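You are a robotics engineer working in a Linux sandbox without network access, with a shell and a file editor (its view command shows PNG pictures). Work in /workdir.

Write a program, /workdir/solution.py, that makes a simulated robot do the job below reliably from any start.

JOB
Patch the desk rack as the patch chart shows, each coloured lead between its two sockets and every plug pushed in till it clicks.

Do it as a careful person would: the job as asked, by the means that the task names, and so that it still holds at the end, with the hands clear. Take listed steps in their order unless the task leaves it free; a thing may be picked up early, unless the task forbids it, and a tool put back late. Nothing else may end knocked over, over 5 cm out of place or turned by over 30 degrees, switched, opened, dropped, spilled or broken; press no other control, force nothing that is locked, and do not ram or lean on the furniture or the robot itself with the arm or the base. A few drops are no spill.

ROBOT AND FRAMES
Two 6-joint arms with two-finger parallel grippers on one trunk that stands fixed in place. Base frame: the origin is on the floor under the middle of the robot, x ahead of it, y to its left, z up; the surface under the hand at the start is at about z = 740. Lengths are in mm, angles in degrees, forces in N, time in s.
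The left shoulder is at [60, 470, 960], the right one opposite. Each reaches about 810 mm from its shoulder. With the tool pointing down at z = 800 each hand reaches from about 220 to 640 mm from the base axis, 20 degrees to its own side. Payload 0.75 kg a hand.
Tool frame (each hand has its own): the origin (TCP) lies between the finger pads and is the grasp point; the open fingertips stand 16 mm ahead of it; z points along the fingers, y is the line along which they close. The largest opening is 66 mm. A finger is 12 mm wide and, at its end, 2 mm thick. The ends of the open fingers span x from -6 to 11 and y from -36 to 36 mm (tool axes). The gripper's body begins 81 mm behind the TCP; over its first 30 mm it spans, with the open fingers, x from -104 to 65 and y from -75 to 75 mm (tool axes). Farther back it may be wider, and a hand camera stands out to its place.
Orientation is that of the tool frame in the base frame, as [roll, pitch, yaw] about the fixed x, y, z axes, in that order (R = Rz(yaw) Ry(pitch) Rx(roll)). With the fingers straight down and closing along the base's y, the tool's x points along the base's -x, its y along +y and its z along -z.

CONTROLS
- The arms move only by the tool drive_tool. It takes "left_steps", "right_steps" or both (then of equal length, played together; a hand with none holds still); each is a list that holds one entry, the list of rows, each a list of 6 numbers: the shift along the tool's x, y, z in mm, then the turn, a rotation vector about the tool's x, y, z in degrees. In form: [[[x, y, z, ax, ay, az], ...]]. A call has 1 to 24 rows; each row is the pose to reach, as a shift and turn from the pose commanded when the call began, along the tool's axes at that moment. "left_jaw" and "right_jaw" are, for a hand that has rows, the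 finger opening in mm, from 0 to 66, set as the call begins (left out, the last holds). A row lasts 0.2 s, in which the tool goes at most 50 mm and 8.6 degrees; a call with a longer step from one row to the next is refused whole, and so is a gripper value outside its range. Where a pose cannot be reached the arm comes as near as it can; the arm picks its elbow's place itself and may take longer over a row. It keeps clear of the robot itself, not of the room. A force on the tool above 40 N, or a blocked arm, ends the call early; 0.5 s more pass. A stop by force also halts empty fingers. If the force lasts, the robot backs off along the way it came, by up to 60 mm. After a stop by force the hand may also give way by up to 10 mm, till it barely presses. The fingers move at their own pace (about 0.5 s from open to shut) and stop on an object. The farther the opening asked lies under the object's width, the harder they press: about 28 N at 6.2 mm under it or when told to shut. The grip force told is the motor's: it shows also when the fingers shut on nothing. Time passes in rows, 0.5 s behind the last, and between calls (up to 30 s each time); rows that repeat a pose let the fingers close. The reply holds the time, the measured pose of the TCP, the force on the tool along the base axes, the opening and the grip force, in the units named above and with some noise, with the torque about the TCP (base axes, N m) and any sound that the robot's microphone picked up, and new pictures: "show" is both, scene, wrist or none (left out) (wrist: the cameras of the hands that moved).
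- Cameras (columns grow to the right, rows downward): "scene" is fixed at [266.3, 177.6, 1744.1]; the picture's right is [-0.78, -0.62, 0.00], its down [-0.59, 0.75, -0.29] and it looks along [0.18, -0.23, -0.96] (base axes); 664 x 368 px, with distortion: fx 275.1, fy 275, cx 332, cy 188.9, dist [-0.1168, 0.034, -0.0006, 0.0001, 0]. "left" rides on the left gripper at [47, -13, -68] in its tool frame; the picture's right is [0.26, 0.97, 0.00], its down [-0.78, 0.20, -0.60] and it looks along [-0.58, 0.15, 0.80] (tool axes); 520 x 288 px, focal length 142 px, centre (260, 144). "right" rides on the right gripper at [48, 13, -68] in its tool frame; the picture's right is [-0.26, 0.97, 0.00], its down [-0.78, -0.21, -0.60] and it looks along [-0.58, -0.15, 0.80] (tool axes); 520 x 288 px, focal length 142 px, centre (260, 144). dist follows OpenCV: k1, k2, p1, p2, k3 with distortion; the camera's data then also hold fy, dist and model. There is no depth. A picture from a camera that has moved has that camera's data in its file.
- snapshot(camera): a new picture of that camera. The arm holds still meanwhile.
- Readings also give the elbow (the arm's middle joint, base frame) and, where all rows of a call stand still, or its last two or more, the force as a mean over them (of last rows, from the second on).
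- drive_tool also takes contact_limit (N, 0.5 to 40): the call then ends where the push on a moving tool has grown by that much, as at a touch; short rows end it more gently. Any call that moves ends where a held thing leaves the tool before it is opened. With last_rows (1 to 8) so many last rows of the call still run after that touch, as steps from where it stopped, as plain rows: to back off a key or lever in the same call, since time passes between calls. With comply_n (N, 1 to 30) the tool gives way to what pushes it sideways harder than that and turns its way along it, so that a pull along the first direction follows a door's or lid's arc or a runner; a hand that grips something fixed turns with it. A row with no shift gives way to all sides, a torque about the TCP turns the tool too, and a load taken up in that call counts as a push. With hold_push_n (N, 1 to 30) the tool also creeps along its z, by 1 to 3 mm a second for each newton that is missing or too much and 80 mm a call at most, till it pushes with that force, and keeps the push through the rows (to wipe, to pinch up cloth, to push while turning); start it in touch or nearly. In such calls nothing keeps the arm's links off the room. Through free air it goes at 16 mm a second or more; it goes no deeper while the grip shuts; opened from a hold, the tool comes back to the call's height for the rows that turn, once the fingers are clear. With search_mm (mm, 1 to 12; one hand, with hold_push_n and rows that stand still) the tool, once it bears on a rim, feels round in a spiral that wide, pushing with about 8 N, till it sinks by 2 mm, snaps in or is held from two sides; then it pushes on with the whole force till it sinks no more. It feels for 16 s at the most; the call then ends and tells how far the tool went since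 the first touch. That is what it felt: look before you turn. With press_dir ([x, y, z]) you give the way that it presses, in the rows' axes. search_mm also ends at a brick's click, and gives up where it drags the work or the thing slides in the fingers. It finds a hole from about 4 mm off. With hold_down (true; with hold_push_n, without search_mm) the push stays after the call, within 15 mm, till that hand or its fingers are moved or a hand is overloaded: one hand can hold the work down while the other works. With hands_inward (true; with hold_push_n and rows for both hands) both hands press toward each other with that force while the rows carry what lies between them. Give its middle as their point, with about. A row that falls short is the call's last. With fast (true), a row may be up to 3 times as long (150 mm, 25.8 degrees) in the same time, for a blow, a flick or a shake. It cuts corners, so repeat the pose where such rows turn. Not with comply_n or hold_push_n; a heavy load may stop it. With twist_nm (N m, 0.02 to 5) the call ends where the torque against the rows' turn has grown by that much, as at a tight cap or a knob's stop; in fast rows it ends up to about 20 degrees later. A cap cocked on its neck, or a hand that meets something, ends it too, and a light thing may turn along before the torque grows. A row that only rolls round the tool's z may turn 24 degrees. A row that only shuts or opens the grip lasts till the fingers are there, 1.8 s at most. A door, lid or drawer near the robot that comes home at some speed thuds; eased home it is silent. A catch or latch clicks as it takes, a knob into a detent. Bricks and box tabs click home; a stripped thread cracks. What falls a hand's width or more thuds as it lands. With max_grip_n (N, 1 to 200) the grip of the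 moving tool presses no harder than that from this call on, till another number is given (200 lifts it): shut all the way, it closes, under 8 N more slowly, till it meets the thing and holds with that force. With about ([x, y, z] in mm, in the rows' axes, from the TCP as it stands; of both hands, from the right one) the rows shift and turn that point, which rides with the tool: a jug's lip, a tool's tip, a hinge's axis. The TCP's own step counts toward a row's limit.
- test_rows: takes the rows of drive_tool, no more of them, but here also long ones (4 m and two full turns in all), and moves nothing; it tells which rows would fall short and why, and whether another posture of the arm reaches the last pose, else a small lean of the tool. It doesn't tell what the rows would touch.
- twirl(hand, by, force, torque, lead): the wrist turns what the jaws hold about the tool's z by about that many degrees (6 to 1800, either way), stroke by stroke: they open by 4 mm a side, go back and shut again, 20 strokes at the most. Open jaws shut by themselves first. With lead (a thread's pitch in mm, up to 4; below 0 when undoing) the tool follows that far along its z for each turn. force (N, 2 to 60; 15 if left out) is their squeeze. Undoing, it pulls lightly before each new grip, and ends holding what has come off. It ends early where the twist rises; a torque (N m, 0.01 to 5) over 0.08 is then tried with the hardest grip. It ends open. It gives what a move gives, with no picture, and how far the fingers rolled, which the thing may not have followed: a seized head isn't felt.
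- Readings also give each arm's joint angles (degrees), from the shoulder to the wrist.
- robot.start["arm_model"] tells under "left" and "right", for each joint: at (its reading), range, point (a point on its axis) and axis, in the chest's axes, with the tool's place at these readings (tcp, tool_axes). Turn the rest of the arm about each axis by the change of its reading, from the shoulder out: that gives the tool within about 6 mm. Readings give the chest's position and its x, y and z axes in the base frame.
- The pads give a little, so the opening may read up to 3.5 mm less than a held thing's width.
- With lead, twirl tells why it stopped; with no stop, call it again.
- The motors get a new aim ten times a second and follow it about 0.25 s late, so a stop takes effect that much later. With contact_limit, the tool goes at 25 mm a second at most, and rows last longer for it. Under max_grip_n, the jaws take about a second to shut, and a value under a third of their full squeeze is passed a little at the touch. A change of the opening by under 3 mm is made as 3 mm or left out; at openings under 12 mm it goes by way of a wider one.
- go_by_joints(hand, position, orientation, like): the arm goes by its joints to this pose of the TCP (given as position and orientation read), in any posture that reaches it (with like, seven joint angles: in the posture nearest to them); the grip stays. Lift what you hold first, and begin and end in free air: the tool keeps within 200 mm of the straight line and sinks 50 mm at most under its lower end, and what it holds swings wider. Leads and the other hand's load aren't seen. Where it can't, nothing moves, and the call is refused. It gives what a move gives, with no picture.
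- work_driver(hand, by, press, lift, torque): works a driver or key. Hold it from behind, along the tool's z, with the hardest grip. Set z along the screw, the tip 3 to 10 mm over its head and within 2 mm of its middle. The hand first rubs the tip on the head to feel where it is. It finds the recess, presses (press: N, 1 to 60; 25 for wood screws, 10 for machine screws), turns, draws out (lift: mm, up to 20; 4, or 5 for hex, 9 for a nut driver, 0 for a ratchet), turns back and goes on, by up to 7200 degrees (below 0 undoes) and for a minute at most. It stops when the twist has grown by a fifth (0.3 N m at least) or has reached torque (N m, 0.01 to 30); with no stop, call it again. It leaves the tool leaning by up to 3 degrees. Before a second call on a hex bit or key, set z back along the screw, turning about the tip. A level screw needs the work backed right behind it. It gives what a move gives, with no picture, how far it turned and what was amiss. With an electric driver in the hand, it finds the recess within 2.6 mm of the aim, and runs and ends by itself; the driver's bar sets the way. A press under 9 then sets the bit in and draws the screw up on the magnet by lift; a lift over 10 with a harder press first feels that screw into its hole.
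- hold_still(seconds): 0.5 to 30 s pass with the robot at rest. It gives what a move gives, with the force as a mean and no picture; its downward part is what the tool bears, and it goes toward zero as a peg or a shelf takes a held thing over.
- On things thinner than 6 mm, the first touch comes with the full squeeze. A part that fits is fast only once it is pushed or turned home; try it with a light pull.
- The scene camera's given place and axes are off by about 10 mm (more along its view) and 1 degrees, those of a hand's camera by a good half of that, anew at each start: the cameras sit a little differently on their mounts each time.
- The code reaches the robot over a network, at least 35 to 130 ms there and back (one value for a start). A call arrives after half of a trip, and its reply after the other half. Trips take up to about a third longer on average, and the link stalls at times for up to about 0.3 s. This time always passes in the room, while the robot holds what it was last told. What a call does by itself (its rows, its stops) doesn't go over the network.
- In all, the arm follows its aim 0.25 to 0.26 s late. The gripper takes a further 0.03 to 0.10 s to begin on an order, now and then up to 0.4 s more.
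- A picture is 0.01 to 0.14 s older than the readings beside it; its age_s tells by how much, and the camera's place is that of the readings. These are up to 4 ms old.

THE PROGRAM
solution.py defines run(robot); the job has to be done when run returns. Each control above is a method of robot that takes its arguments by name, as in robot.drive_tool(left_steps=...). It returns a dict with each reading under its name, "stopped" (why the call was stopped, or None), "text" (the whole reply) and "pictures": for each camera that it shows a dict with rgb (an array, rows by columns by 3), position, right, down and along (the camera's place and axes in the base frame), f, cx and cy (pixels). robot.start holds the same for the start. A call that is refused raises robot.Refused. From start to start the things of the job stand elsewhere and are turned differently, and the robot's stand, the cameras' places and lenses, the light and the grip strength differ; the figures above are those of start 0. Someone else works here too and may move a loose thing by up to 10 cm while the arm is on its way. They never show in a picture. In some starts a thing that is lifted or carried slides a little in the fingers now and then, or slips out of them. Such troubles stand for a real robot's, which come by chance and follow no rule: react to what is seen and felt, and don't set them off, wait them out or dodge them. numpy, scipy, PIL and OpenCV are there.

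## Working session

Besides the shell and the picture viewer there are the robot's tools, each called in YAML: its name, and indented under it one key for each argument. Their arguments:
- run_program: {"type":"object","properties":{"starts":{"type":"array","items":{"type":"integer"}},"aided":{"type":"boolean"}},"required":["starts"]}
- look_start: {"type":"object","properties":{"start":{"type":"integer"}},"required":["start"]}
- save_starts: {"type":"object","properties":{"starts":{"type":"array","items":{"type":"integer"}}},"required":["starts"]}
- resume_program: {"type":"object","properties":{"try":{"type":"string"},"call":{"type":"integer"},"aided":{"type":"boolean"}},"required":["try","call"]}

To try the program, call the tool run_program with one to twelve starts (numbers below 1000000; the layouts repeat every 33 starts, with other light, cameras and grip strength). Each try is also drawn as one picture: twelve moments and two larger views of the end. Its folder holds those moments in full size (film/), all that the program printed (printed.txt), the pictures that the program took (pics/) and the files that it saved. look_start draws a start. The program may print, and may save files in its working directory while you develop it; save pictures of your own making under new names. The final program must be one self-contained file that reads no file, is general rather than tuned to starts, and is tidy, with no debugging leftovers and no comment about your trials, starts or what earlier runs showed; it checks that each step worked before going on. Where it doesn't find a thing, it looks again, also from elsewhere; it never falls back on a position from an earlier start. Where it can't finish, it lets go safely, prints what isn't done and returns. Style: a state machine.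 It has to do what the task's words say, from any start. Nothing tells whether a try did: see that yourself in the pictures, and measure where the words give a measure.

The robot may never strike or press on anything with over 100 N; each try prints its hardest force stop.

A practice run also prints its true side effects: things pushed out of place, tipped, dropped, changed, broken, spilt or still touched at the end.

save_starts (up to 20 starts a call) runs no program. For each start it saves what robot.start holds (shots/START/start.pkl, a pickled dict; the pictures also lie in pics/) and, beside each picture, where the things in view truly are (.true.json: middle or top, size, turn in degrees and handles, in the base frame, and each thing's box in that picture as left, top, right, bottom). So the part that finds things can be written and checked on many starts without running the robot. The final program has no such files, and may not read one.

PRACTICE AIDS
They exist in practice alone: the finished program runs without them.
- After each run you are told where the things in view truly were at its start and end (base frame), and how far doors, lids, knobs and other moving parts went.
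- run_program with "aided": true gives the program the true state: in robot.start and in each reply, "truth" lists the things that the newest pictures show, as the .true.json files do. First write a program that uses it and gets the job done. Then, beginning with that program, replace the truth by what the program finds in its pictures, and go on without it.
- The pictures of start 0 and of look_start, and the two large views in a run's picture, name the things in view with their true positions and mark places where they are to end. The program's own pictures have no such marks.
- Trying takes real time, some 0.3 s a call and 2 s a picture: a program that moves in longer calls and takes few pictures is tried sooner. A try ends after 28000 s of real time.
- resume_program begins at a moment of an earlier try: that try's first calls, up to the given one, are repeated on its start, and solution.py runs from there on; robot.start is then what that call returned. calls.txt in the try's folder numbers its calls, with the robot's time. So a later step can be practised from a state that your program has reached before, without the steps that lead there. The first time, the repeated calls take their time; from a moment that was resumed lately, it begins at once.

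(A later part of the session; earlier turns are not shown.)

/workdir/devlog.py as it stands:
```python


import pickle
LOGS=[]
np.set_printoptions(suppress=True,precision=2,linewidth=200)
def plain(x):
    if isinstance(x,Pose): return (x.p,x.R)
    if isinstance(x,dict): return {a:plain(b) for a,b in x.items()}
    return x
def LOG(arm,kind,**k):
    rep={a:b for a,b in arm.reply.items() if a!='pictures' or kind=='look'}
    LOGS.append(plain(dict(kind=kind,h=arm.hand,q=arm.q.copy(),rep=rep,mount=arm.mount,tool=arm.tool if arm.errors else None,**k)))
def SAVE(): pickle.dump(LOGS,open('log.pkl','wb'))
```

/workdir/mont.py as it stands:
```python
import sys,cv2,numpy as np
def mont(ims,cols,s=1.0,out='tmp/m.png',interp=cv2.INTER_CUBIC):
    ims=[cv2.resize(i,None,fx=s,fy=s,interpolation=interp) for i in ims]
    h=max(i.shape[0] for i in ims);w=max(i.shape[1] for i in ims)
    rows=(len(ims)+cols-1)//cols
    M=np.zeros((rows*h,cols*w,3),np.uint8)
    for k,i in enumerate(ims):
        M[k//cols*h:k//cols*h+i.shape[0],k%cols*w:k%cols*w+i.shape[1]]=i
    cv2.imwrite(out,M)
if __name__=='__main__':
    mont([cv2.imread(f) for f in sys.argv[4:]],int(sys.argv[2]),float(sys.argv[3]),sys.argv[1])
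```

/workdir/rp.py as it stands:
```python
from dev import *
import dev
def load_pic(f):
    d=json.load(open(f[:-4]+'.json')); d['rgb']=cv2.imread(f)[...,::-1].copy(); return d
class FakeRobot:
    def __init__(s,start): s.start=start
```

```bash
cd /workdir; grep -v '^$' runs/009_start10/printed.txt | cut -c1-330 | head -82
```

```text
[561.78   4.57 740.  ] 42.058860778808594 0.35049050649007163
cal 81 0.33784139799379215
cal 82 0.40102390214508654
cal 84 0.4912011219046966
yellow [(0.96, array([-106.27,  295.53,    6.64])), (0.64, array([-116.77,  247.23,    6.54])), (0.46, array([-247.18,  317.69,    6.99])), (0.38, array([-242.08,  275.61,    6.91]))]
q [ 42.16  18.76 128.75 -69.08  16.76 -82.61]
hover rack 0 like 0.97 77 tip [-117.39  246.08    7.46] ax [-11.77   1.03] inhand [15.56 -0.59 69.87] [ 2.59 29.02] w 30.0 F [ 0.3 -0.7 -2.2] 30.4
low rack 0 like 0.97 77 tip [-117.26  246.35    7.43] ax [-11.86   0.52] inhand [31.29 -0.24 43.99] [ 0.03 29.31] w 30.0 F [ 1.4 -0.9 -0.8] 32.5
off [ 0.59 -0.65  1.24 -0.35 -0.15 -0.2 ]
down rack 0 like 0.98 77 tip [-117.63  246.08    7.36] ax [-11.91   0.4 ] inhand [35.55 -0.37 31.67] [-0.14 29.83] w 30.0 F [ 0.3 -1.4 -1.3] 34.7
shut rack 0 like 0.75 46 tip [-117.53  246.68    7.65] ax [-11.73   0.76] inhand [36.19 -0.17 31.32] [-0.23 29.17] w 12.6 F [-0.5  0.2 -0.5] 36.7
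lifted rack 0 like 0.75 53 tip [-118.08  246.08   49.36] ax [-11.85   0.48] inhand [36.14 -0.33 31.36] [-0.51 29.59] w 12.6 F [-2.3  1.1  0.4] 39.0
q [  42.6    35.92   99.3   -42.49   26.63 -101.67]
before rack 41 like 0.75 54 tip [-28.84 178.84  31.79] ax [-0.02 -0.08] inhand [36.21 -0.27 31.52] [-0.39 29.44] w 12.6 F [-1.1  2.1 -1.1] 41.4
err [ 0.18  1.3  -2.28] 0.8285182875464114
gap10 rack 41 like 0.75 54 tip [-12.9  175.76  34.85] ax [-0.02  0.21] inhand [36.24 -0.26 31.47] [-0.42 29.25] w 12.6 F [ 2.2 -2.1 -0.7] 50.3
err [-0.79  0.38  0.36] 0.5948622705281434
gap3 rack 53 like 0.98 75 tip [ -6.25 175.52  33.94] ax [-0.19 -0.28] inhand [36.18 -0.19 31.56] [-0.31 29.61] w 12.6 F [-2.6  1.3 -1.2] 57.2
   -3 tip [ 2.32 -0.03  0.62] grip [-37.18   0.07   0.5 ] F [-0.9  0.6 -1.5] w 12.6 59.4 [] None
   -9 tip [ 7.38 -0.2  -0.55] grip [-32.12  -0.2   -0.36] F [-1.5 -0.3 -0.7] w 12.6 61.5 [] None
   -14 tip [ 9.06 -0.52 -2.8 ] grip [-30.43  -0.59  -2.21] F [-6.6  1.7  0.6] w 12.6 63.6 [] None
   own 3 tip [11.17 -0.22 -2.06] grip [-28.33  -0.27  -1.9 ] F [-2.1 -2.5  2.1] w 12.6 64.9 [] None
   own 6 tip [11.59 -0.09 -1.94] grip [-27.91   0.03  -1.84] F [-9.6  2.7  0.8] w 12.6 66.2 [] None
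   own 9 tip [14.06  0.14 -0.86] grip [-25.43   0.47  -0.97] F [-6.9  0.1  0.1] w 12.6 67.5 [] None
   own 12 tip [16.17 -0.22 -0.93] grip [-23.33  -0.04  -0.86] F [-16.6   4.8   3.1] w 12.6 68.9 [] None
   own 15 tip [17.3  -0.05 -0.96] grip [-22.2    0.07  -0.8 ] F [-18.2   1.2   2.3] w 12.6 70.2 [] None
   own 18 tip [21.25 -0.01  0.45] grip [-18.25   0.3    0.26] F [-15.9   0.9   0.6] w 12.2 71.5 [] None
   own 21 tip [25.89  0.08  0.62] grip [-13.61   0.17   0.53] F [-24.2   2.7   2.9] w 12.2 72.8 ['heard: snap'] None
   own 24 tip [28.   -1.1  -0.15] grip [-11.5   -1.06  -0.1 ] F [-30.1   4.8   4.3] w 12.2 74.1 [] None
   own 27 tip [32.58 -0.55 -0.29] grip [-6.92 -0.64 -0.36] F [-29.2  -1.    1.8] w 12.2 75.4 [] None
   {'hold_push_n': 24, 'search_mm': 2} tip [33.9  -0.52 -0.04] grip [-5.6  -0.69 -0.33] F [-19.1  -6.6   8.1] w 12.2 92.3 ['the left tool went since the first touch: [1.0, -0.1, 0.1]'] None
   slack tip [33.8  -0.58 -0.03] grip [-5.7  -0.71 -0.33] F [-19.   -6.5   6.9] w 12.2 93.6 [] None
open rack 24 like 0.94 66 tip [ 21.85 174.24  34.65] ax [-0.01  0.16] inhand [28.45 -3.06 27.38] [-0.19 30.11] w 29.2 F [-14.5 -11.1   4. ] 95.2
away rack 34 like 0.97 64 tip [ 21.11 173.52  35.5 ] ax [-0.2   1.63] inhand [ 7.68 20.44 67.6 ] [ 1.69 30.15] w 30.3 F [ 1.1 -1.5 -0.5] 97.8
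red [(0.9, array([-186.57,   78.07,    6.71])), (0.78, array([-61.41, 115.61,   6.35])), (0.68, array([-181.84,   93.17,    7.09])), (0.37, array([-106.89,  156.53,    6.83]))]
q [  49.27   34.77   96.96  -38.71   29.01 -111.22]
hover rack 42 like 0.96 62 tip [-62.2  117.19   6.96] ax [-9.89  0.16] inhand [ 4.48 25.85 61.29] [-0.02 30.31] w 30.0 F [-3.2  3.8 -1.5] 104.7
low rack 7 like 0.96 59 tip [-62.31 117.48   7.18] ax [-9.76  0.19] inhand [17.39 19.24 36.4 ] [ 0.67 30.73] w 30.0 F [0.1 0.  0.7] 107.2
off [20.9  13.81  7.49  0.37 -1.8   0.97]
down rack 7 like 0.7 30 tip [-64.   111.99   7.03] ax [-10.76  -0.2 ] inhand [15.89 23.51 28.11] [ 2.  31.9] w 30.0 F [2.7 0.  3.8] 110.0
shut rack 6 like -0.0 0 tip [-63.99 112.01   7.03] ax [-10.75  -0.2 ] inhand [17.61 23.57 27.93] [ 2.28 31.6 ] w 0.0 F [ 1.5 -1.1  0.5] 111.9
lifted rack 52 like -0.0 0 tip [-50.45 128.68  46.59] ax [-9.78  0.36] inhand [17.62 23.56 27.93] [ 2.27 31.6 ] w 0.0 F [ 1.7 -2.5  0.1] 114.3
q [ 31.39  30.82 108.1  -56.1   22.64 -95.97]
before rack 52 like -0.0 0 tip [-12.5  260.21  39.4 ] ax [1.32 1.37] inhand [17.62 23.55 27.93] [ 2.26 31.6 ] w 0.0 F [ 2.6 -1.3 -0.8] 116.7
err [11.73 14.38  5.22] 9.586027568694666
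gap10 rack 47 like -0.0 0 tip [ -7.66 252.29  35.19] ax [0.46 0.25] inhand [17.62 23.55 27.93] [ 2.25 31.6 ] w 0.0 F [-0.6  1.  -1.2] 125.4
err [4.61 6.67 0.72] 3.097160196861843
gap3 rack 48 like -0.0 0 tip [ -3.84 245.87  35.58] ax [0.01 0.66] inhand [17.62 23.54 27.93] [ 2.25 31.6 ] w 0.0 F [ 1.4 -1.3  0. ] 133.8
   -3 tip [4.44 3.34 1.45] grip [-35.06   3.19   1.39] F [-0.5  0.  -1.8] w 0.0 135.9 [] None
   -9 tip [11.28  2.6   2.46] grip [-28.22   2.46   2.35] F [-2.4  2.4 -1.3] w 0.0 137.8 [] None
   -14 tip [13.35 -0.72 -0.01] grip [-26.15  -0.62   0.03] F [-1.9  0.6  0.5] w 0.0 139.7 [] None
   {'hold_push_n': 12} tip [16.78 -0.31  1.74] grip [-22.72  -0.54   2.08] F [-21.    6.9  11.5] w 0.0 142.4 [] None
   {'hold_push_n': 22} tip [16.87 -1.07  2.5 ] grip [-22.63  -1.41   3.18] F [-8.6  2.4  3.3] w 0.0 143.8 ['stops so far: 1, the hardest at 40 N', 'stopped in row 4 (left hand): the force on the tool passed its limit at 40 N (the readings are from after the stop); the commanded pose is now the measured one'] stopped in row 4 (le
   {'hold_push_n': 24, 'comply_n': 2} tip [17.26 -1.29  2.55] grip [-22.19  -2.39   4.18] F [-3.4 -1.6  6.9] w 0.0 145.2 ['stops so far: 2, the hardest at 45 N', 'stopped in row 4 (left hand): the force on the tool passed its limit at 45 N (the readings are from after the stop); the commanded pose is now the measured one'] stopp
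   slack tip [17.13 -1.34  2.56] grip [-22.33  -2.33   4.13] F [-2.6 -1.2  3.9] w 0.0 146.5 ['stops so far: 2, the hardest at 45 N'] None
open rack 23 like -0.0 0 tip [ 12.94 251.57  34.71] ax [ 2.66 -2.65] inhand [17.63 23.53 27.93] [ 2.24 31.59] w 28.9 F [-6.3  4.7  5.2] 149.0
away rack 41 like -0.0 14 tip [ 14.   251.16  34.44] ax [ 3.05 -3.07] inhand [24.24 23.96 68.59] [ 1.04 31.65] w 30.0 F [-0.7 -0.2 -1.9] 151.4
cal 89 0.37328823839770203
cal 81 0.3989394318823721
cal 89 0.4972164711255706
green [(0.94, array([ -78.85, -285.33,    6.78])), (0.94, array([ -55.88, -240.61,    6.71]))]
q [ 40.6   25.11 116.03 -49.9   36.42 -68.5 ]
hover rack 53 like 0.94 77 tip [ -80.44 -286.03    6.96] ax [-26.43  -0.08] inhand [15.54 -0.85 68.72] [ 1.17 29.98] w 30.0 F [-2.5 -3.1 -1.1] 170.0
low rack 22 like 0.94 77 tip [ -80.25 -285.95    6.73] ax [-26.53  -0.33] inhand [29.77  1.69 44.  ] [ 0.12 30.37] w 30.0 F [ 0.9  1.1 -0.8] 172.0
off [ 0.1  -0.26  0.56  0.01  0.19  0.37]
down rack 12 like 0.75 48 tip [ -80.3  -285.79    7.17] ax [-26.33  -0.2 ] inhand [36.94  0.25 30.68] [ 0.21 30.04] w 30.0 F [-0.7 -0.9  2. ] 174.2
shut rack 12 like 0.75 26 tip [ -80.76 -286.7     7.3 ] ax [-27.09  -0.25] inhand [37.13  0.25 30.67] [ 0.62 29.98] w 12.6 F [-2.3 -2.8  0.5] 176.2
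lifted rack 48 like 0.75 34 tip [ -82.17 -287.57   44.64] ax [-26.79  -0.93] inhand [37.11  0.11 30.51] [ 0.26 30.35] w 12.6 F [-0.2 -0.1 -2.2] 178.6
q [ 25.45  25.69 120.75 -65.72  12.92 -88.86]
before rack 41 like 0.75 30 tip [ -28.88 -310.75   34.07] ax [-0.63 -0.02] inhand [37.18  0.49 30.44] [ 1.05 30.21] w 12.6 F [-1.1 -1.8  0.3] 181.1
err [-1.69  0.01 -2.05] 2.170282644424525
gap10 rack 49 like 0.75 30 tip [ -14.5  -311.07   32.55] ax [-0.09 -0.24] inhand [37.18  0.41 30.43] [ 0.97 30.23] w 12.6 F [-0.1 -0.1  0.1] 190.2
err [-1.06 -1.26 -1.04] 2.509762728577404
gap3 rack 51 like 0.75 30 tip [  -4.48 -309.4    35.1 ] ax [0.01 0.6 ] inhand [37.19  0.38 30.37] [ 0.95 30.24] w 12.6 F [ 2.9  2.1 -1.4] 198.7
   -3 tip [ 2.78 -0.27  0.38] grip [-36.72  -0.16   0.25] F [-0.8  0.  -0.7] w 12.6 200.9 ['stops so far: 2, the hardest at 45 N'] None
   -9 tip [ 8.14  0.01 -0.86] grip [-31.36   0.07  -0.68] F [-3.  -0.1  0.4] w 12.6 203.1 ['stops so far: 2, the hardest at 45 N'] None
   -14 tip [12.88 -0.05 -1.5 ] grip [-26.62   0.15  -1.33] F [-1.4  0.7 -0.7] w 12.6 205.0 ['stops so far: 2, the hardest at 45 N'] None
   own 3 tip [13.4  -0.13 -1.54] grip [-26.1   -0.07  -1.45] F [-6.4 -0.8  2.9] w 12.6 206.3 ['stops so far: 2, the hardest at 45 N'] None
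   own 6 tip [14.21  0.48 -1.31] grip [-25.29   0.54  -1.1 ] F [-11.   -1.4   3.2] w 12.6 207.6 ['stops so far: 2, the hardest at 45 N'] None
   own 9 tip [14.66  0.42 -1.13] grip [-24.83   0.56  -1.08] F [-14.    0.3   3.8] w 12.6 208.9 ['stops so far: 2, the hardest at 45 N'] None
   own 12 tip [15.    0.91 -1.08] grip [-24.5    0.88  -0.81] F [-16.9  -2.8   3. ] w 12.6 210.2 ['stops so far: 2, the hardest at 45 N'] None
   own 15 tip [16.11  0.6  -0.74] grip [-23.39   0.63  -0.68] F [-19.3   0.3   3.9] w 12.6 211.5 ['stops so far: 2, the hardest at 45 N'] None
```

```bash
cd /workdir; grep -v '^$' runs/009_start10/printed.txt | cut -c1-200 | sed -n 83,96p | sed 's/.stops so far[^]]*//'; cat > k10.py <<'E'
from dev import *
L=pickle.load(open('runs/009_start10/log.pkl','rb')); st=pickle.load(open('shots/10/start.pkl','rb'))
f=lambda v:' '.join(f'{x:5.2f}' for x in v)
prev={}
for i,e in enumerate(L):
    t=e['rep']['time']
    if e['kind']=='glide' and (28<t<60 or 168<t<200):
        q0=prev.get(e['h'],e['q']); print(f"{t:5.1f} want",f(e['target']-q0),'| err',f(e['q']-e['target']),'| lo',f(e['lead'][0]),'hi',f(e['lead'][1]))
    if e['kind']=='glide': prev[e['h']]=e['q']
E
python3 k10.py
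```

```text
   own 18 tip [19.23  0.86  0.4 ] grip [-20.27   1.01   0.22] F [-14.8   1.1   0.7] w 12.6 212.8 [] None
   own 21 tip [24.92  1.07  1.89] grip [-14.58   1.12   1.65] F [-16.6   2.5  -0.4] w 12.6 214.1 ['heard: snap', ] None
   own 24 tip [28.88  1.51  1.15] grip [-10.62   1.54   1.13] F [-27.   -2.    3.8] w 12.6 215.3 [] None
   own 27 tip [34.03  1.31  1.45] grip [-5.47  1.76  1.18] F [-30.7  -0.4   6.4] w 12.6 216.6 [] None
   {'hold_push_n': 24, 'search_mm': 2} tip [33.62  1.31  1.95] grip [-5.87  1.51  1.41] F [-12.8   4.8  -4. ] w 12.6 233.5 ['the right tool went since the first touch: [-0.1, -0.1, 0.0]', 'stops so fa
   slack tip [33.76  1.31  1.94] grip [-5.73  1.55  1.34] F [-12.7   4.8  -1.6] w 12.6 234.8 [] None
open rack 28 like 0.9 58 tip [  21.69 -308.96   36.06] ax [0.22 1.65] inhand [29.37  3.07 26.22] [ 0.2  29.78] w 29.2 F [-12.6   6.   -0.7] 236.4
away rack 33 like 0.94 72 tip [  21.71 -308.82   34.03] ax [0.34 0.76] inhand [11.28 -9.4  75.33] [-1.22 32.47] w 30.3 F [ 4.4  2.3 -0.2] 238.8
blue [(0.93, array([-108.48, -161.04,    6.63])), (0.93, array([-106.93, -110.02,    6.76])), (0.44, array([-354.18, -132.9 ,    6.91])), (0.39, array([-317.22,  -67.2 ,    6.98]))]
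q [ 51.59  26.61 113.01 -50.23  29.78 -82.51]
hover rack 18 like 0.96 76 tip [-109.01 -162.43    6.72] ax [-1.68  0.17] inhand [  3.57 -11.59  67.07] [ 0.84 30.93] w 30.0 F [-2.4 -3.4 -1. ] 245.8
low rack 3 like 0.97 76 tip [-109.02 -162.58    6.93] ax [-1.64 -0.04] inhand [20.75 -5.81 40.19] [-0.24 31.24] w 30.0 F [-0.2  0.3 -1.2] 248.0
off [ 9.16 -4.03  2.53 -0.09 -1.46 -0.13]
down rack 0 like 0.75 43 tip [-108.82 -162.68    6.6 ] ax [-1.46 -0.02] inhand [27.12 -3.74 29.55] [-0.31 31.49] w 30.0 F [-0.2  0.9 -0.7] 250.4
 30.4 want -17.02  1.06 22.80 -32.14 -29.13 14.31 | err  0.49 -0.05 -0.02  0.16  0.36  0.29 | lo -0.45 -1.93 -0.41 -0.81 -0.49 -0.40 hi  0.02  0.20  0.54  0.23  0.07  0.47
 32.5 want -1.27  5.32  0.57 -23.16 -3.01 20.54 | err -0.01 -0.22  0.21  0.43 -0.18 -0.44 | lo -0.45 -1.88 -0.46 -1.09 -0.36 -0.32 hi  0.03  0.35  0.39  0.15  0.11  0.75
 34.7 want -0.08  2.90 -0.44 -10.42  0.37 10.56 | err -0.13 -0.19  0.09 -1.42 -0.22  1.22 | lo -0.45 -1.88 -0.46 -1.09 -0.36 -0.32 hi  0.03  0.35  0.39  0.15  0.11  0.75
 39.0 want -0.06 -7.59  0.27 30.89  0.38 -31.76 | err -0.04 -0.37  0.23 -0.22 -0.31 -0.12 | lo -0.45 -1.62 -0.51 -1.04 -0.29 -0.23 hi  0.03  0.43  0.23  0.30  0.32  0.78
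 41.4 want  1.73 17.39 -30.83 30.53 12.64 -19.49 | err -0.20 -0.03  0.46 -0.20 -0.17  0.15 | lo -0.31 -1.62 -0.79 -1.00 -0.26 -0.34 hi  0.07  0.45  0.15  0.44  0.44  0.75
 43.8 want -1.13  1.49 -3.57  2.98  0.90 -4.14 | err -0.06  0.35 -0.38  0.55  0.50 -0.29 | lo -0.27 -1.69 -0.52 -1.08 -0.34 -0.13 hi  0.08  0.20  0.23  0.16  0.16  0.81
 45.2 want  0.06 -0.35  0.38 -0.55 -0.50  0.29 | err -0.09  0.30 -0.02 -0.07 -0.30 -0.21 | lo -0.23 -1.90 -0.52 -1.03 -0.13 -0.09 hi  0.18  0.14  0.25  0.17  0.22  0.96
 46.6 want  0.09 -0.30  0.02  0.07  0.30  0.21 | err  0.15  0.32 -0.06  0.05  0.16  0.24 | lo -0.27 -2.16 -0.52 -1.05 -0.16 -0.14 hi  0.08  0.06  0.25  0.13  0.11  0.79
 48.1 want -0.15 -0.32  0.06 -0.05 -0.16 -0.24 | err -0.08  0.01  0.06 -0.74 -0.16  0.48 | lo -0.21 -2.17 -0.53 -0.77 -0.07 -0.42 hi  0.10  0.06  0.21  0.22  0.17  0.70
 49.5 want  0.08 -0.01 -0.06  0.74  0.16 -0.48 | err  0.03 -0.02 -0.21  0.36  0.33 -0.46 | lo -0.21 -2.17 -0.38 -0.84 -0.22 -0.14 hi  0.07  0.06  0.25 -0.03  0.02  0.79
 52.1 want -0.73  0.72 -1.39  1.64  0.08 -2.13 | err  0.01 -0.16  0.20  0.11 -0.02 -0.04 | lo -0.22 -2.14 -0.52 -0.86 -0.22 -0.11 hi  0.07  0.17  0.21 -0.11  0.03  0.80
 53.5 want -0.01  0.16 -0.20 -0.11  0.02  0.04 | err  0.02 -0.01  0.15 -0.28  0.03  0.10 | lo -0.22 -2.14 -0.62 -0.66 -0.22 -0.13 hi  0.07  0.18  0.18 -0.05  0.03  0.73
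 55.0 want -0.02  0.01 -0.15  0.28 -0.03 -0.10 | err  0.03 -0.00 -0.48  0.18  0.16 -0.15 | lo -0.22 -2.14 -0.34 -0.70 -0.34 -0.03 hi  0.07  0.18  0.26 -0.18 -0.01  0.76
 56.4 want -0.03  0.00  0.48 -0.18 -0.16  0.15 | err  0.01 -0.03  0.06 -0.20 -0.17  0.07 | lo -0.23 -2.14 -0.35 -0.56 -0.22 -0.04 hi  0.07  0.18  0.22 -0.14  0.03  0.71
 59.4 want -0.41  0.66 -1.18  0.28  0.29 -0.56 | err  0.07 -0.17  0.28 -0.37 -0.08  0.30 | lo -0.23 -2.14 -0.35 -0.56 -0.22 -0.04 hi  0.07  0.18  0.22 -0.14  0.03  0.71
170.0 want -5.83 24.47 -13.79 -9.44  2.75 29.77 | err -0.01  0.04  0.22 -0.05 -0.12 -0.19 | lo -0.10 -1.42 -0.69 -0.70 -0.35 -0.07 hi  0.19  0.22  0.07  0.13  0.32  0.87
172.0 want  0.19  4.96 -0.65 -4.62 -2.23  7.06 | err  0.05 -0.07 -0.15  0.03 -0.05  0.15 | lo -0.11 -1.40 -0.59 -0.73 -0.31 -0.10 hi  0.16  0.28  0.10  0.13  0.33  0.77
174.2 want -0.06  2.41 -0.21 -2.36 -0.98  2.86 | err -0.14 -0.17  0.08  0.23 -0.19 -0.72 | lo -0.11 -1.40 -0.59 -0.73 -0.31 -0.10 hi  0.16  0.28  0.10  0.13  0.33  0.77
178.6 want  0.01 -6.34  0.22  7.24  3.93 -8.36 | err -0.04  0.44 -0.22  0.58  0.23 -0.74 | lo -0.11 -1.68 -0.54 -0.81 -0.36  0.18 hi  0.16  0.19  0.26 -0.15  0.18  0.85
181.1 want -15.24 -0.57  5.43 -18.45 -23.98 -18.87 | err  0.08 -0.12  0.00  1.57 -0.10 -1.54 | lo -0.16 -1.66 -0.54 -1.09 -0.29  0.46 hi  0.14  0.28  0.26 -0.24  0.20  0.94
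183.4 want -1.26  1.56 -3.19  6.36 -0.20 -8.16 | err -0.01  0.11  0.16  0.49 -0.19 -0.40 | lo -0.15 -1.68 -0.66 -1.17 -0.16  0.74 hi  0.14  0.20  0.22 -0.52  0.24  1.02
184.8 want  0.01 -0.11 -0.16 -0.49  0.19  0.40 | err -0.08  0.05 -0.15  0.15 -0.03 -0.30 | lo -0.15 -1.72 -0.55 -1.28 -0.15  0.80 hi  0.14  0.19  0.25 -0.55  0.26  1.23
186.5 want  0.08 -0.05  0.15 -0.15  0.03  0.30 | err  0.04 -0.02 -0.08  1.31  0.17 -1.13 | lo -0.16 -1.71 -0.53 -1.56 -0.19  0.89 hi  0.11  0.19  0.31 -0.63  0.14  1.51
188.0 want -0.04  0.02  0.08 -1.30 -0.17  1.13 | err  0.02 -0.03 -0.05  1.22  0.15 -0.90 | lo -0.21 -1.71 -0.51 -1.84 -0.33  0.97 hi  0.10  0.19  0.38 -0.72  0.10  1.79
189.4 want -0.02  0.03  0.05 -1.22 -0.15  0.90 | err  0.05  0.07  0.14  0.13  0.11  0.08 | lo -0.21 -1.72 -0.54 -1.93 -0.41  0.95 hi  0.10  0.15  0.28 -0.74  0.08  1.74
192.2 want -0.46  0.67 -1.71  2.92  0.18 -3.50 | err -0.16 -0.02  0.07  1.47 -0.04 -1.16 | lo -0.10 -1.72 -0.59 -2.01 -0.40  1.23 hi  0.13  0.16  0.27 -1.02  0.10  1.82
193.6 want  0.16  0.02 -0.07 -1.47  0.04  1.16 | err -0.17 -0.02 -0.11 -0.51  0.05  0.53 | lo -0.05 -1.72 -0.51 -1.73 -0.41  1.15 hi  0.29  0.16  0.29 -0.94  0.06  1.54
195.1 want  0.17  0.02  0.11  0.51 -0.05 -0.52 | err  0.04 -0.07  0.05  1.36 -0.01 -1.41 | lo -0.06 -1.72 -0.52 -1.81 -0.40  1.41 hi  0.26  0.16  0.26 -1.22  0.07  1.65
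196.5 want -0.04  0.07 -0.05 -1.36  0.01  1.41 | err  0.06  0.04 -0.09  0.52  0.02 -0.51 | lo -0.14 -1.72 -0.46 -2.09 -0.40  1.49 hi  0.24  0.14  0.28 -1.30  0.07  1.93
197.9 want -0.06 -0.04  0.09 -0.52 -0.02  0.51 | err  0.09  0.03 -0.08 -2.17 -0.11  2.37 | lo -0.20 -1.74 -0.43 -1.81 -0.40  1.41 hi  0.22  0.13  0.37 -1.22  0.07  1.65
```

```bash
cd /workdir && ls && wc -l src/*.py exp5.py dev.py rp.py devlog.py && cat src/a_geometry.py src/b_picture.py
```

```text
ba0.py
ba1.py
ba2.py
ba3.py
cam0.py
col0.py
dev.py
devlog.py
exp1.py
exp2.py
exp3.py
exp4.py
exp5.py
f0.py
f1.py
f2.py
f3.py
k1.py
k10.py
k2.py
k3.py
k4.py
k5.py
k6.py
k7.py
k8.py
k9.py
lib0.py
mont.py
p1.py
p2.py
p3.py
p4.py
pb1.py
pics
r1.py
r2.py
r3.py
r4.py
r5.py
r6.py
r7.py
r8.py
rp.py
runs
shots
solution.py
src
start0
t1.py
t2.py
t3.py
tmp
v1.py
v2.py
v3.py
v4.py
v5.py
v6.py
v7.py
v8.py
v9.py
xarm.py
z1.py
   93 src/a_geometry.py
  141 src/b_picture.py
  173 src/c_rack.py
   53 src/d_fingers.py
  175 src/e_plug.py
   91 src/g_kinematics.py
   54 src/h_errors.py
  136 src/i_arm.py
   80 exp5.py
   25 dev.py
    6 rp.py
   13 devlog.py
 1040 total
import cv2
import numpy as np
from scipy.optimize import least_squares
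from scipy.spatial.transform import Rotation

X, Y, Z = np.eye(3)
HANDS = ("left", "right")


# ---------------------------------------------------------------- geometry

def rot(vector):
    """Matrix of a rotation vector in degrees."""
    return cv2.Rodrigues(np.radians(np.asarray(vector, float)))[0]


def unrot(matrix):
    """Rotation vector in degrees of a matrix."""
    return np.degrees(Rotation.from_matrix(matrix).as_rotvec())


def unit(v):
    return v / (np.linalg.norm(v, axis=-1, keepdims=True) + 1e-12)


def wrap(angle):
    return (angle + 180.0) % 360.0 - 180.0


def heading(yaw):
    return np.array([np.cos(np.radians(yaw)), np.sin(np.radians(yaw)), 0.0])


class Pose:
    """A rigid frame: its origin p and its axes, the columns of R."""

    def __init__(self, p, R=np.eye(3)):
        self.p = np.array(p, float)
        self.R = np.array(R, float)

    def __matmul__(self, other):
        return Pose(self.p + self.R @ other.p, self.R @ other.R)

    def __call__(self, points):
        return np.asarray(points, float) @ self.R.T + self.p

    def inv(self):
        return Pose(-self.R.T @ self.p, self.R.T)

    def moved(self, step):
        """Shifted by step[:3] and turned about its origin by step[3:]."""
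        return Pose(self.p + step[:3], rot(step[3:]) @ self.R)

    def shifted(self, shift):
        return Pose(self.p + shift, self.R)

    def minus(self, other):
        """The step that moves the other pose onto this one."""
        return np.r_[self.p - other.p, unrot(self.R @ other.R.T)]


def robust_fit(residual, start, scale, prior, rounds=6):
    """Gauss-Newton with Cauchy weights and a Gaussian prior round zero (spreads or a covariance).

    Returns the parameters, their covariance and the residuals."""
    x = np.array(start, float)
    pull = np.linalg.inv(prior if np.ndim(prior) == 2 else np.diag(np.square(prior)))
    r = residual(x)
    jacobian = np.stack([(residual(x + 0.01 * e) - r) / 0.01 for e in np.eye(len(x))], 1)
    for k in range(rounds):
        weight = 1.0 / (1.0 + (r / (scale * max(1.0, 4.0 - k))) ** 2)
        normal = jacobian.T @ (jacobian * weight[:, None]) + pull
        x -= np.linalg.solve(normal, jacobian.T @ (weight * r) + pull @ x)
        r = residual(x)
    return x, np.linalg.inv(normal), r


def best_of_swarm(score, spread, rounds=9, size=400):
    """Cross-entropy search round zero; score takes a batch of parameter rows."""
    rng = np.random.default_rng(0)
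    spread = np.asarray(spread, float)
    mean, root = np.zeros(len(spread)), np.diag(spread)
    for k in range(rounds):
        swarm = mean + rng.normal(size=(size * (4 if k == 0 else 1), len(spread))) @ root.T
        swarm[0] = mean
        values = score(swarm)
        elite = swarm[np.argsort(-values)[:size // 10]]
        offsets = elite - mean
        mean = elite.mean(0)
        root = np.linalg.cholesky(0.5 * offsets.T @ offsets / len(elite)
                                  + 0.7 * np.cov(elite.T) + np.diag(0.004 * spread) ** 2)
    return mean, float(score(mean[None])[0])


# ---------------------------------------------------------------- pictures

WOOD = np.array([180.0, 148.0, 115.0])
PAINTS = {
    "wood": [(180, 148, 115), (115, 90, 66), (75, 52, 34)],
    "dark": [(28, 27, 27), (62, 62, 64)],
    "white": [(235, 235, 235), (150, 147, 142)],
    "cream": [(228, 216, 172), (150, 135, 100)],
    "red": [(205, 55, 48), (110, 26, 22)],
    "yellow": [(240, 205, 45), (170, 135, 20)],
    "blue": [(50, 90, 210), (68, 90, 138), (36, 46, 76)],
    "green": [(50, 150, 60), (78, 148, 98), (42, 80, 48)],
}
PAINT = {name: k for k, name in enumerate(PAINTS)}


def colour_features(rgb):
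    rgb = np.asarray(rgb, np.float32)
    total = rgb.sum(-1) + 45.0
    r, g, b = (rgb[..., k] for k in range(3))
    return np.stack([(r - g) / total * 38.0, (b - g) / total * 30.0, np.log(total) * 3.0], -1)


class Picture:
    """A camera picture; pose is the camera's frame (right, down, along) as the robot gives it."""

    def __init__(self, data):
        self.rgb = np.asarray(data["rgb"], np.float32)
        axes = np.stack([data["right"], data["down"], data["along"]], 1)
        self.pose = Pose(data["position"], Rotation.from_matrix(axes).as_matrix())
        self.focal = np.array([data["f"], data.get("fy", data["f"])])
        self.centre = np.array([data["cx"], data["cy"]]) - 0.5
        self.dist = data.get("dist")
        self.size = np.array(self.rgb.shape[1::-1])
        self.blocked = np.zeros(self.rgb.shape[:2], np.uint8)
        self.rgb = self._balanced()
        self._paints = None

    def _balanced(self):
        """The picture with the desk's wood brought to its standard colour."""
        pixels = self.rgb[::3, ::3].reshape(-1, 3) + 1.0
        ratio = np.log(pixels[:, ::2] / pixels[:, 1:2])
        lit = pixels[:, 1] > 70
        middle = np.log(WOOD[::2] / WOOD[1])
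        for reach in (0.13, 0.08, 0.06):
            wood = lit & (np.abs(ratio - middle).max(1) < reach)
            if wood.mean() < 0.02:
                return self.rgb
            middle = np.median(ratio[wood], 0)
        green = np.percentile(pixels[wood, 1], 60)
        return self.rgb * (WOOD / (green * np.exp([middle[0], 0.0, middle[1]]))).astype(np.float32)

    @property
    def paints(self):
        """For each paint, a map of how surely a pixel has it."""
        if self._paints is None:
            features = colour_features(cv2.GaussianBlur(self.rgb, (0, 0), 0.6))
            cost = np.stack([np.min([((features - colour_features(c)) ** 2).sum(-1) for c in shades], 0)
                             for shades in PAINTS.values()])
            odds = np.exp(cost.min(0) - cost)
            self._paints = (odds / odds.sum(0)).astype(np.float32)
        return self._paints

    def pixel(self, local):
        """Pixels of points given in the camera's frame."""
        depth = local[..., 2:]
        xy = local[..., :2] / np.maximum(depth, 1.0)
        if self.dist is not None:
            k1, k2, p1, p2, k3 = self.dist
            x, y = np.clip(xy[..., 0], -3, 3), np.clip(xy[..., 1], -3, 3)
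            r = x * x + y * y
            grow = 1 + r * (k1 + r * (k2 + r * k3))
            xy = np.stack([x * grow + 2 * p1 * x * y + p2 * (r + 2 * x * x),
                           y * grow + p1 * (r + 2 * y * y) + 2 * p2 * x * y], -1)
        return np.where(depth > 1.0, xy * self.focal + self.centre, -1e4)

    def project(self, camera, points):
        return self.pixel((points - camera.p) @ camera.R)

    def free(self, uv, margin=2.0):
        """Whether pixels lie in the picture and aren't hidden by the hand."""
        inside = ((uv >= margin) & (uv <= self.size - 1 - margin)).all(-1)
        col, row = np.moveaxis(np.clip(np.rint(uv), 0, self.size - 1).astype(int), -1, 0)
        return inside & (self.blocked[row, col] == 0)

    def block_fingers(self, mount):
        """Mark what the fingers hide: what is dark grey below the line through their tips."""
        a, b = self.project(mount, np.array([[10.0, -30, 17], [10, 30, 17]]))
        rows, cols = np.indices(self.blocked.shape)
        smooth = cv2.blur(self.rgb, (3, 3))
        grey = (smooth.max(-1) < 125) & (np.ptp(smooth, axis=-1) < 22)
        grey &= rows - a[1] > (cols - a[0]) * (b[1] - a[1]) / (b[0] - a[0])
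        _, parts = cv2.connectedComponents(cv2.morphologyEx(grey.astype(np.uint8), cv2.MORPH_OPEN, np.ones((5, 5))))
        fingers = np.isin(parts, parts[-40:]) & (parts > 0)
        self.blocked = cv2.dilate(fingers.astype(np.uint8), np.ones((5, 5)))

    def paint_at(self, paint, uv):
        col, row = np.moveaxis(np.clip(np.rint(uv), 0, self.size - 1).astype(int), -1, 0)
        return self.paints[paint, row, col]


def sample(image, uv):
    """Bilinear samples of an image at an array of pixels."""
    flat = np.asarray(uv, np.float32).reshape(-1, 2)
    count = len(flat)
    flat = np.concatenate([flat, np.zeros((-count % 1024, 2), np.float32)]).reshape(-1, 1024, 2)
    values = cv2.remap(image, flat, None, cv2.INTER_LINEAR, borderMode=cv2.BORDER_REPLICATE)
    return values.reshape(-1, *image.shape[2:])[:count].reshape(*uv.shape[:-1], *image.shape[2:])


def find_edges(picture, uv, normal, reach, ridge, group, breadth=1.0, known=None):
    """Search along each normal for a step in colour or, where ridge is set, a dark line.

    Steps of one group share their change of colour, unless it is known. Returns the offsets in pixels and their strengths."""
    pace = 0.5
    offsets = np.arange(-reach - 2.0, reach + 2.01, pace)
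    along = normal[:, ::-1] * [1, -1]
    grid = uv[:, None] + offsets[:, None] * normal[:, None]
    breadth = np.broadcast_to(breadth, len(uv))[:, None, None]
    profile = sum(sample(picture.rgb, grid + k * breadth * along[:, None]) for k in (-1, 0, 1)) / 3
    slope = 0.5 * (profile[:, 5:-3] - profile[:, 3:-5] + profile[:, 6:-2] - profile[:, 2:-6])
    change = profile[:, -4:].mean(1) - profile[:, :4].mean(1)
    for g in np.unique(group):
        change[group == g] = np.median(change[group == g], 0)
    if known is not None:
        change = np.where(known.any(1, keepdims=True), known, change)
    grey = profile.mean(-1)
    hollow = 0.5 * (grey[:, 1:-7] + grey[:, 7:-1]) - 0.25 * (grey[:, 3:-5] + 2 * grey[:, 4:-4] + grey[:, 5:-3])
    response = np.where(ridge[:, None], 1.5 * hollow, np.einsum("nkc,nc->nk", slope, unit(change)))
    peak = np.clip(response.argmax(1), 1, response.shape[1] - 2)
    before, best, after = (response[np.arange(len(uv)), peak + k] for k in (-1, 0, 1))
    is_peak = (best >= before) & (best >= after) & (best > 0)
    fraction = np.clip(0.5 * (after - before) / np.maximum(2 * best - before - after, 1e-6), -0.5, 0.5)
    return offsets[peak + 4] + fraction * pace, np.where(is_peak, best, 0.0)


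def edge_spread(strength):
    """Standard error in pixels of an edge of this strength."""
    return np.hypot(0.25, 4.0 / np.maximum(strength, 1.0))
```

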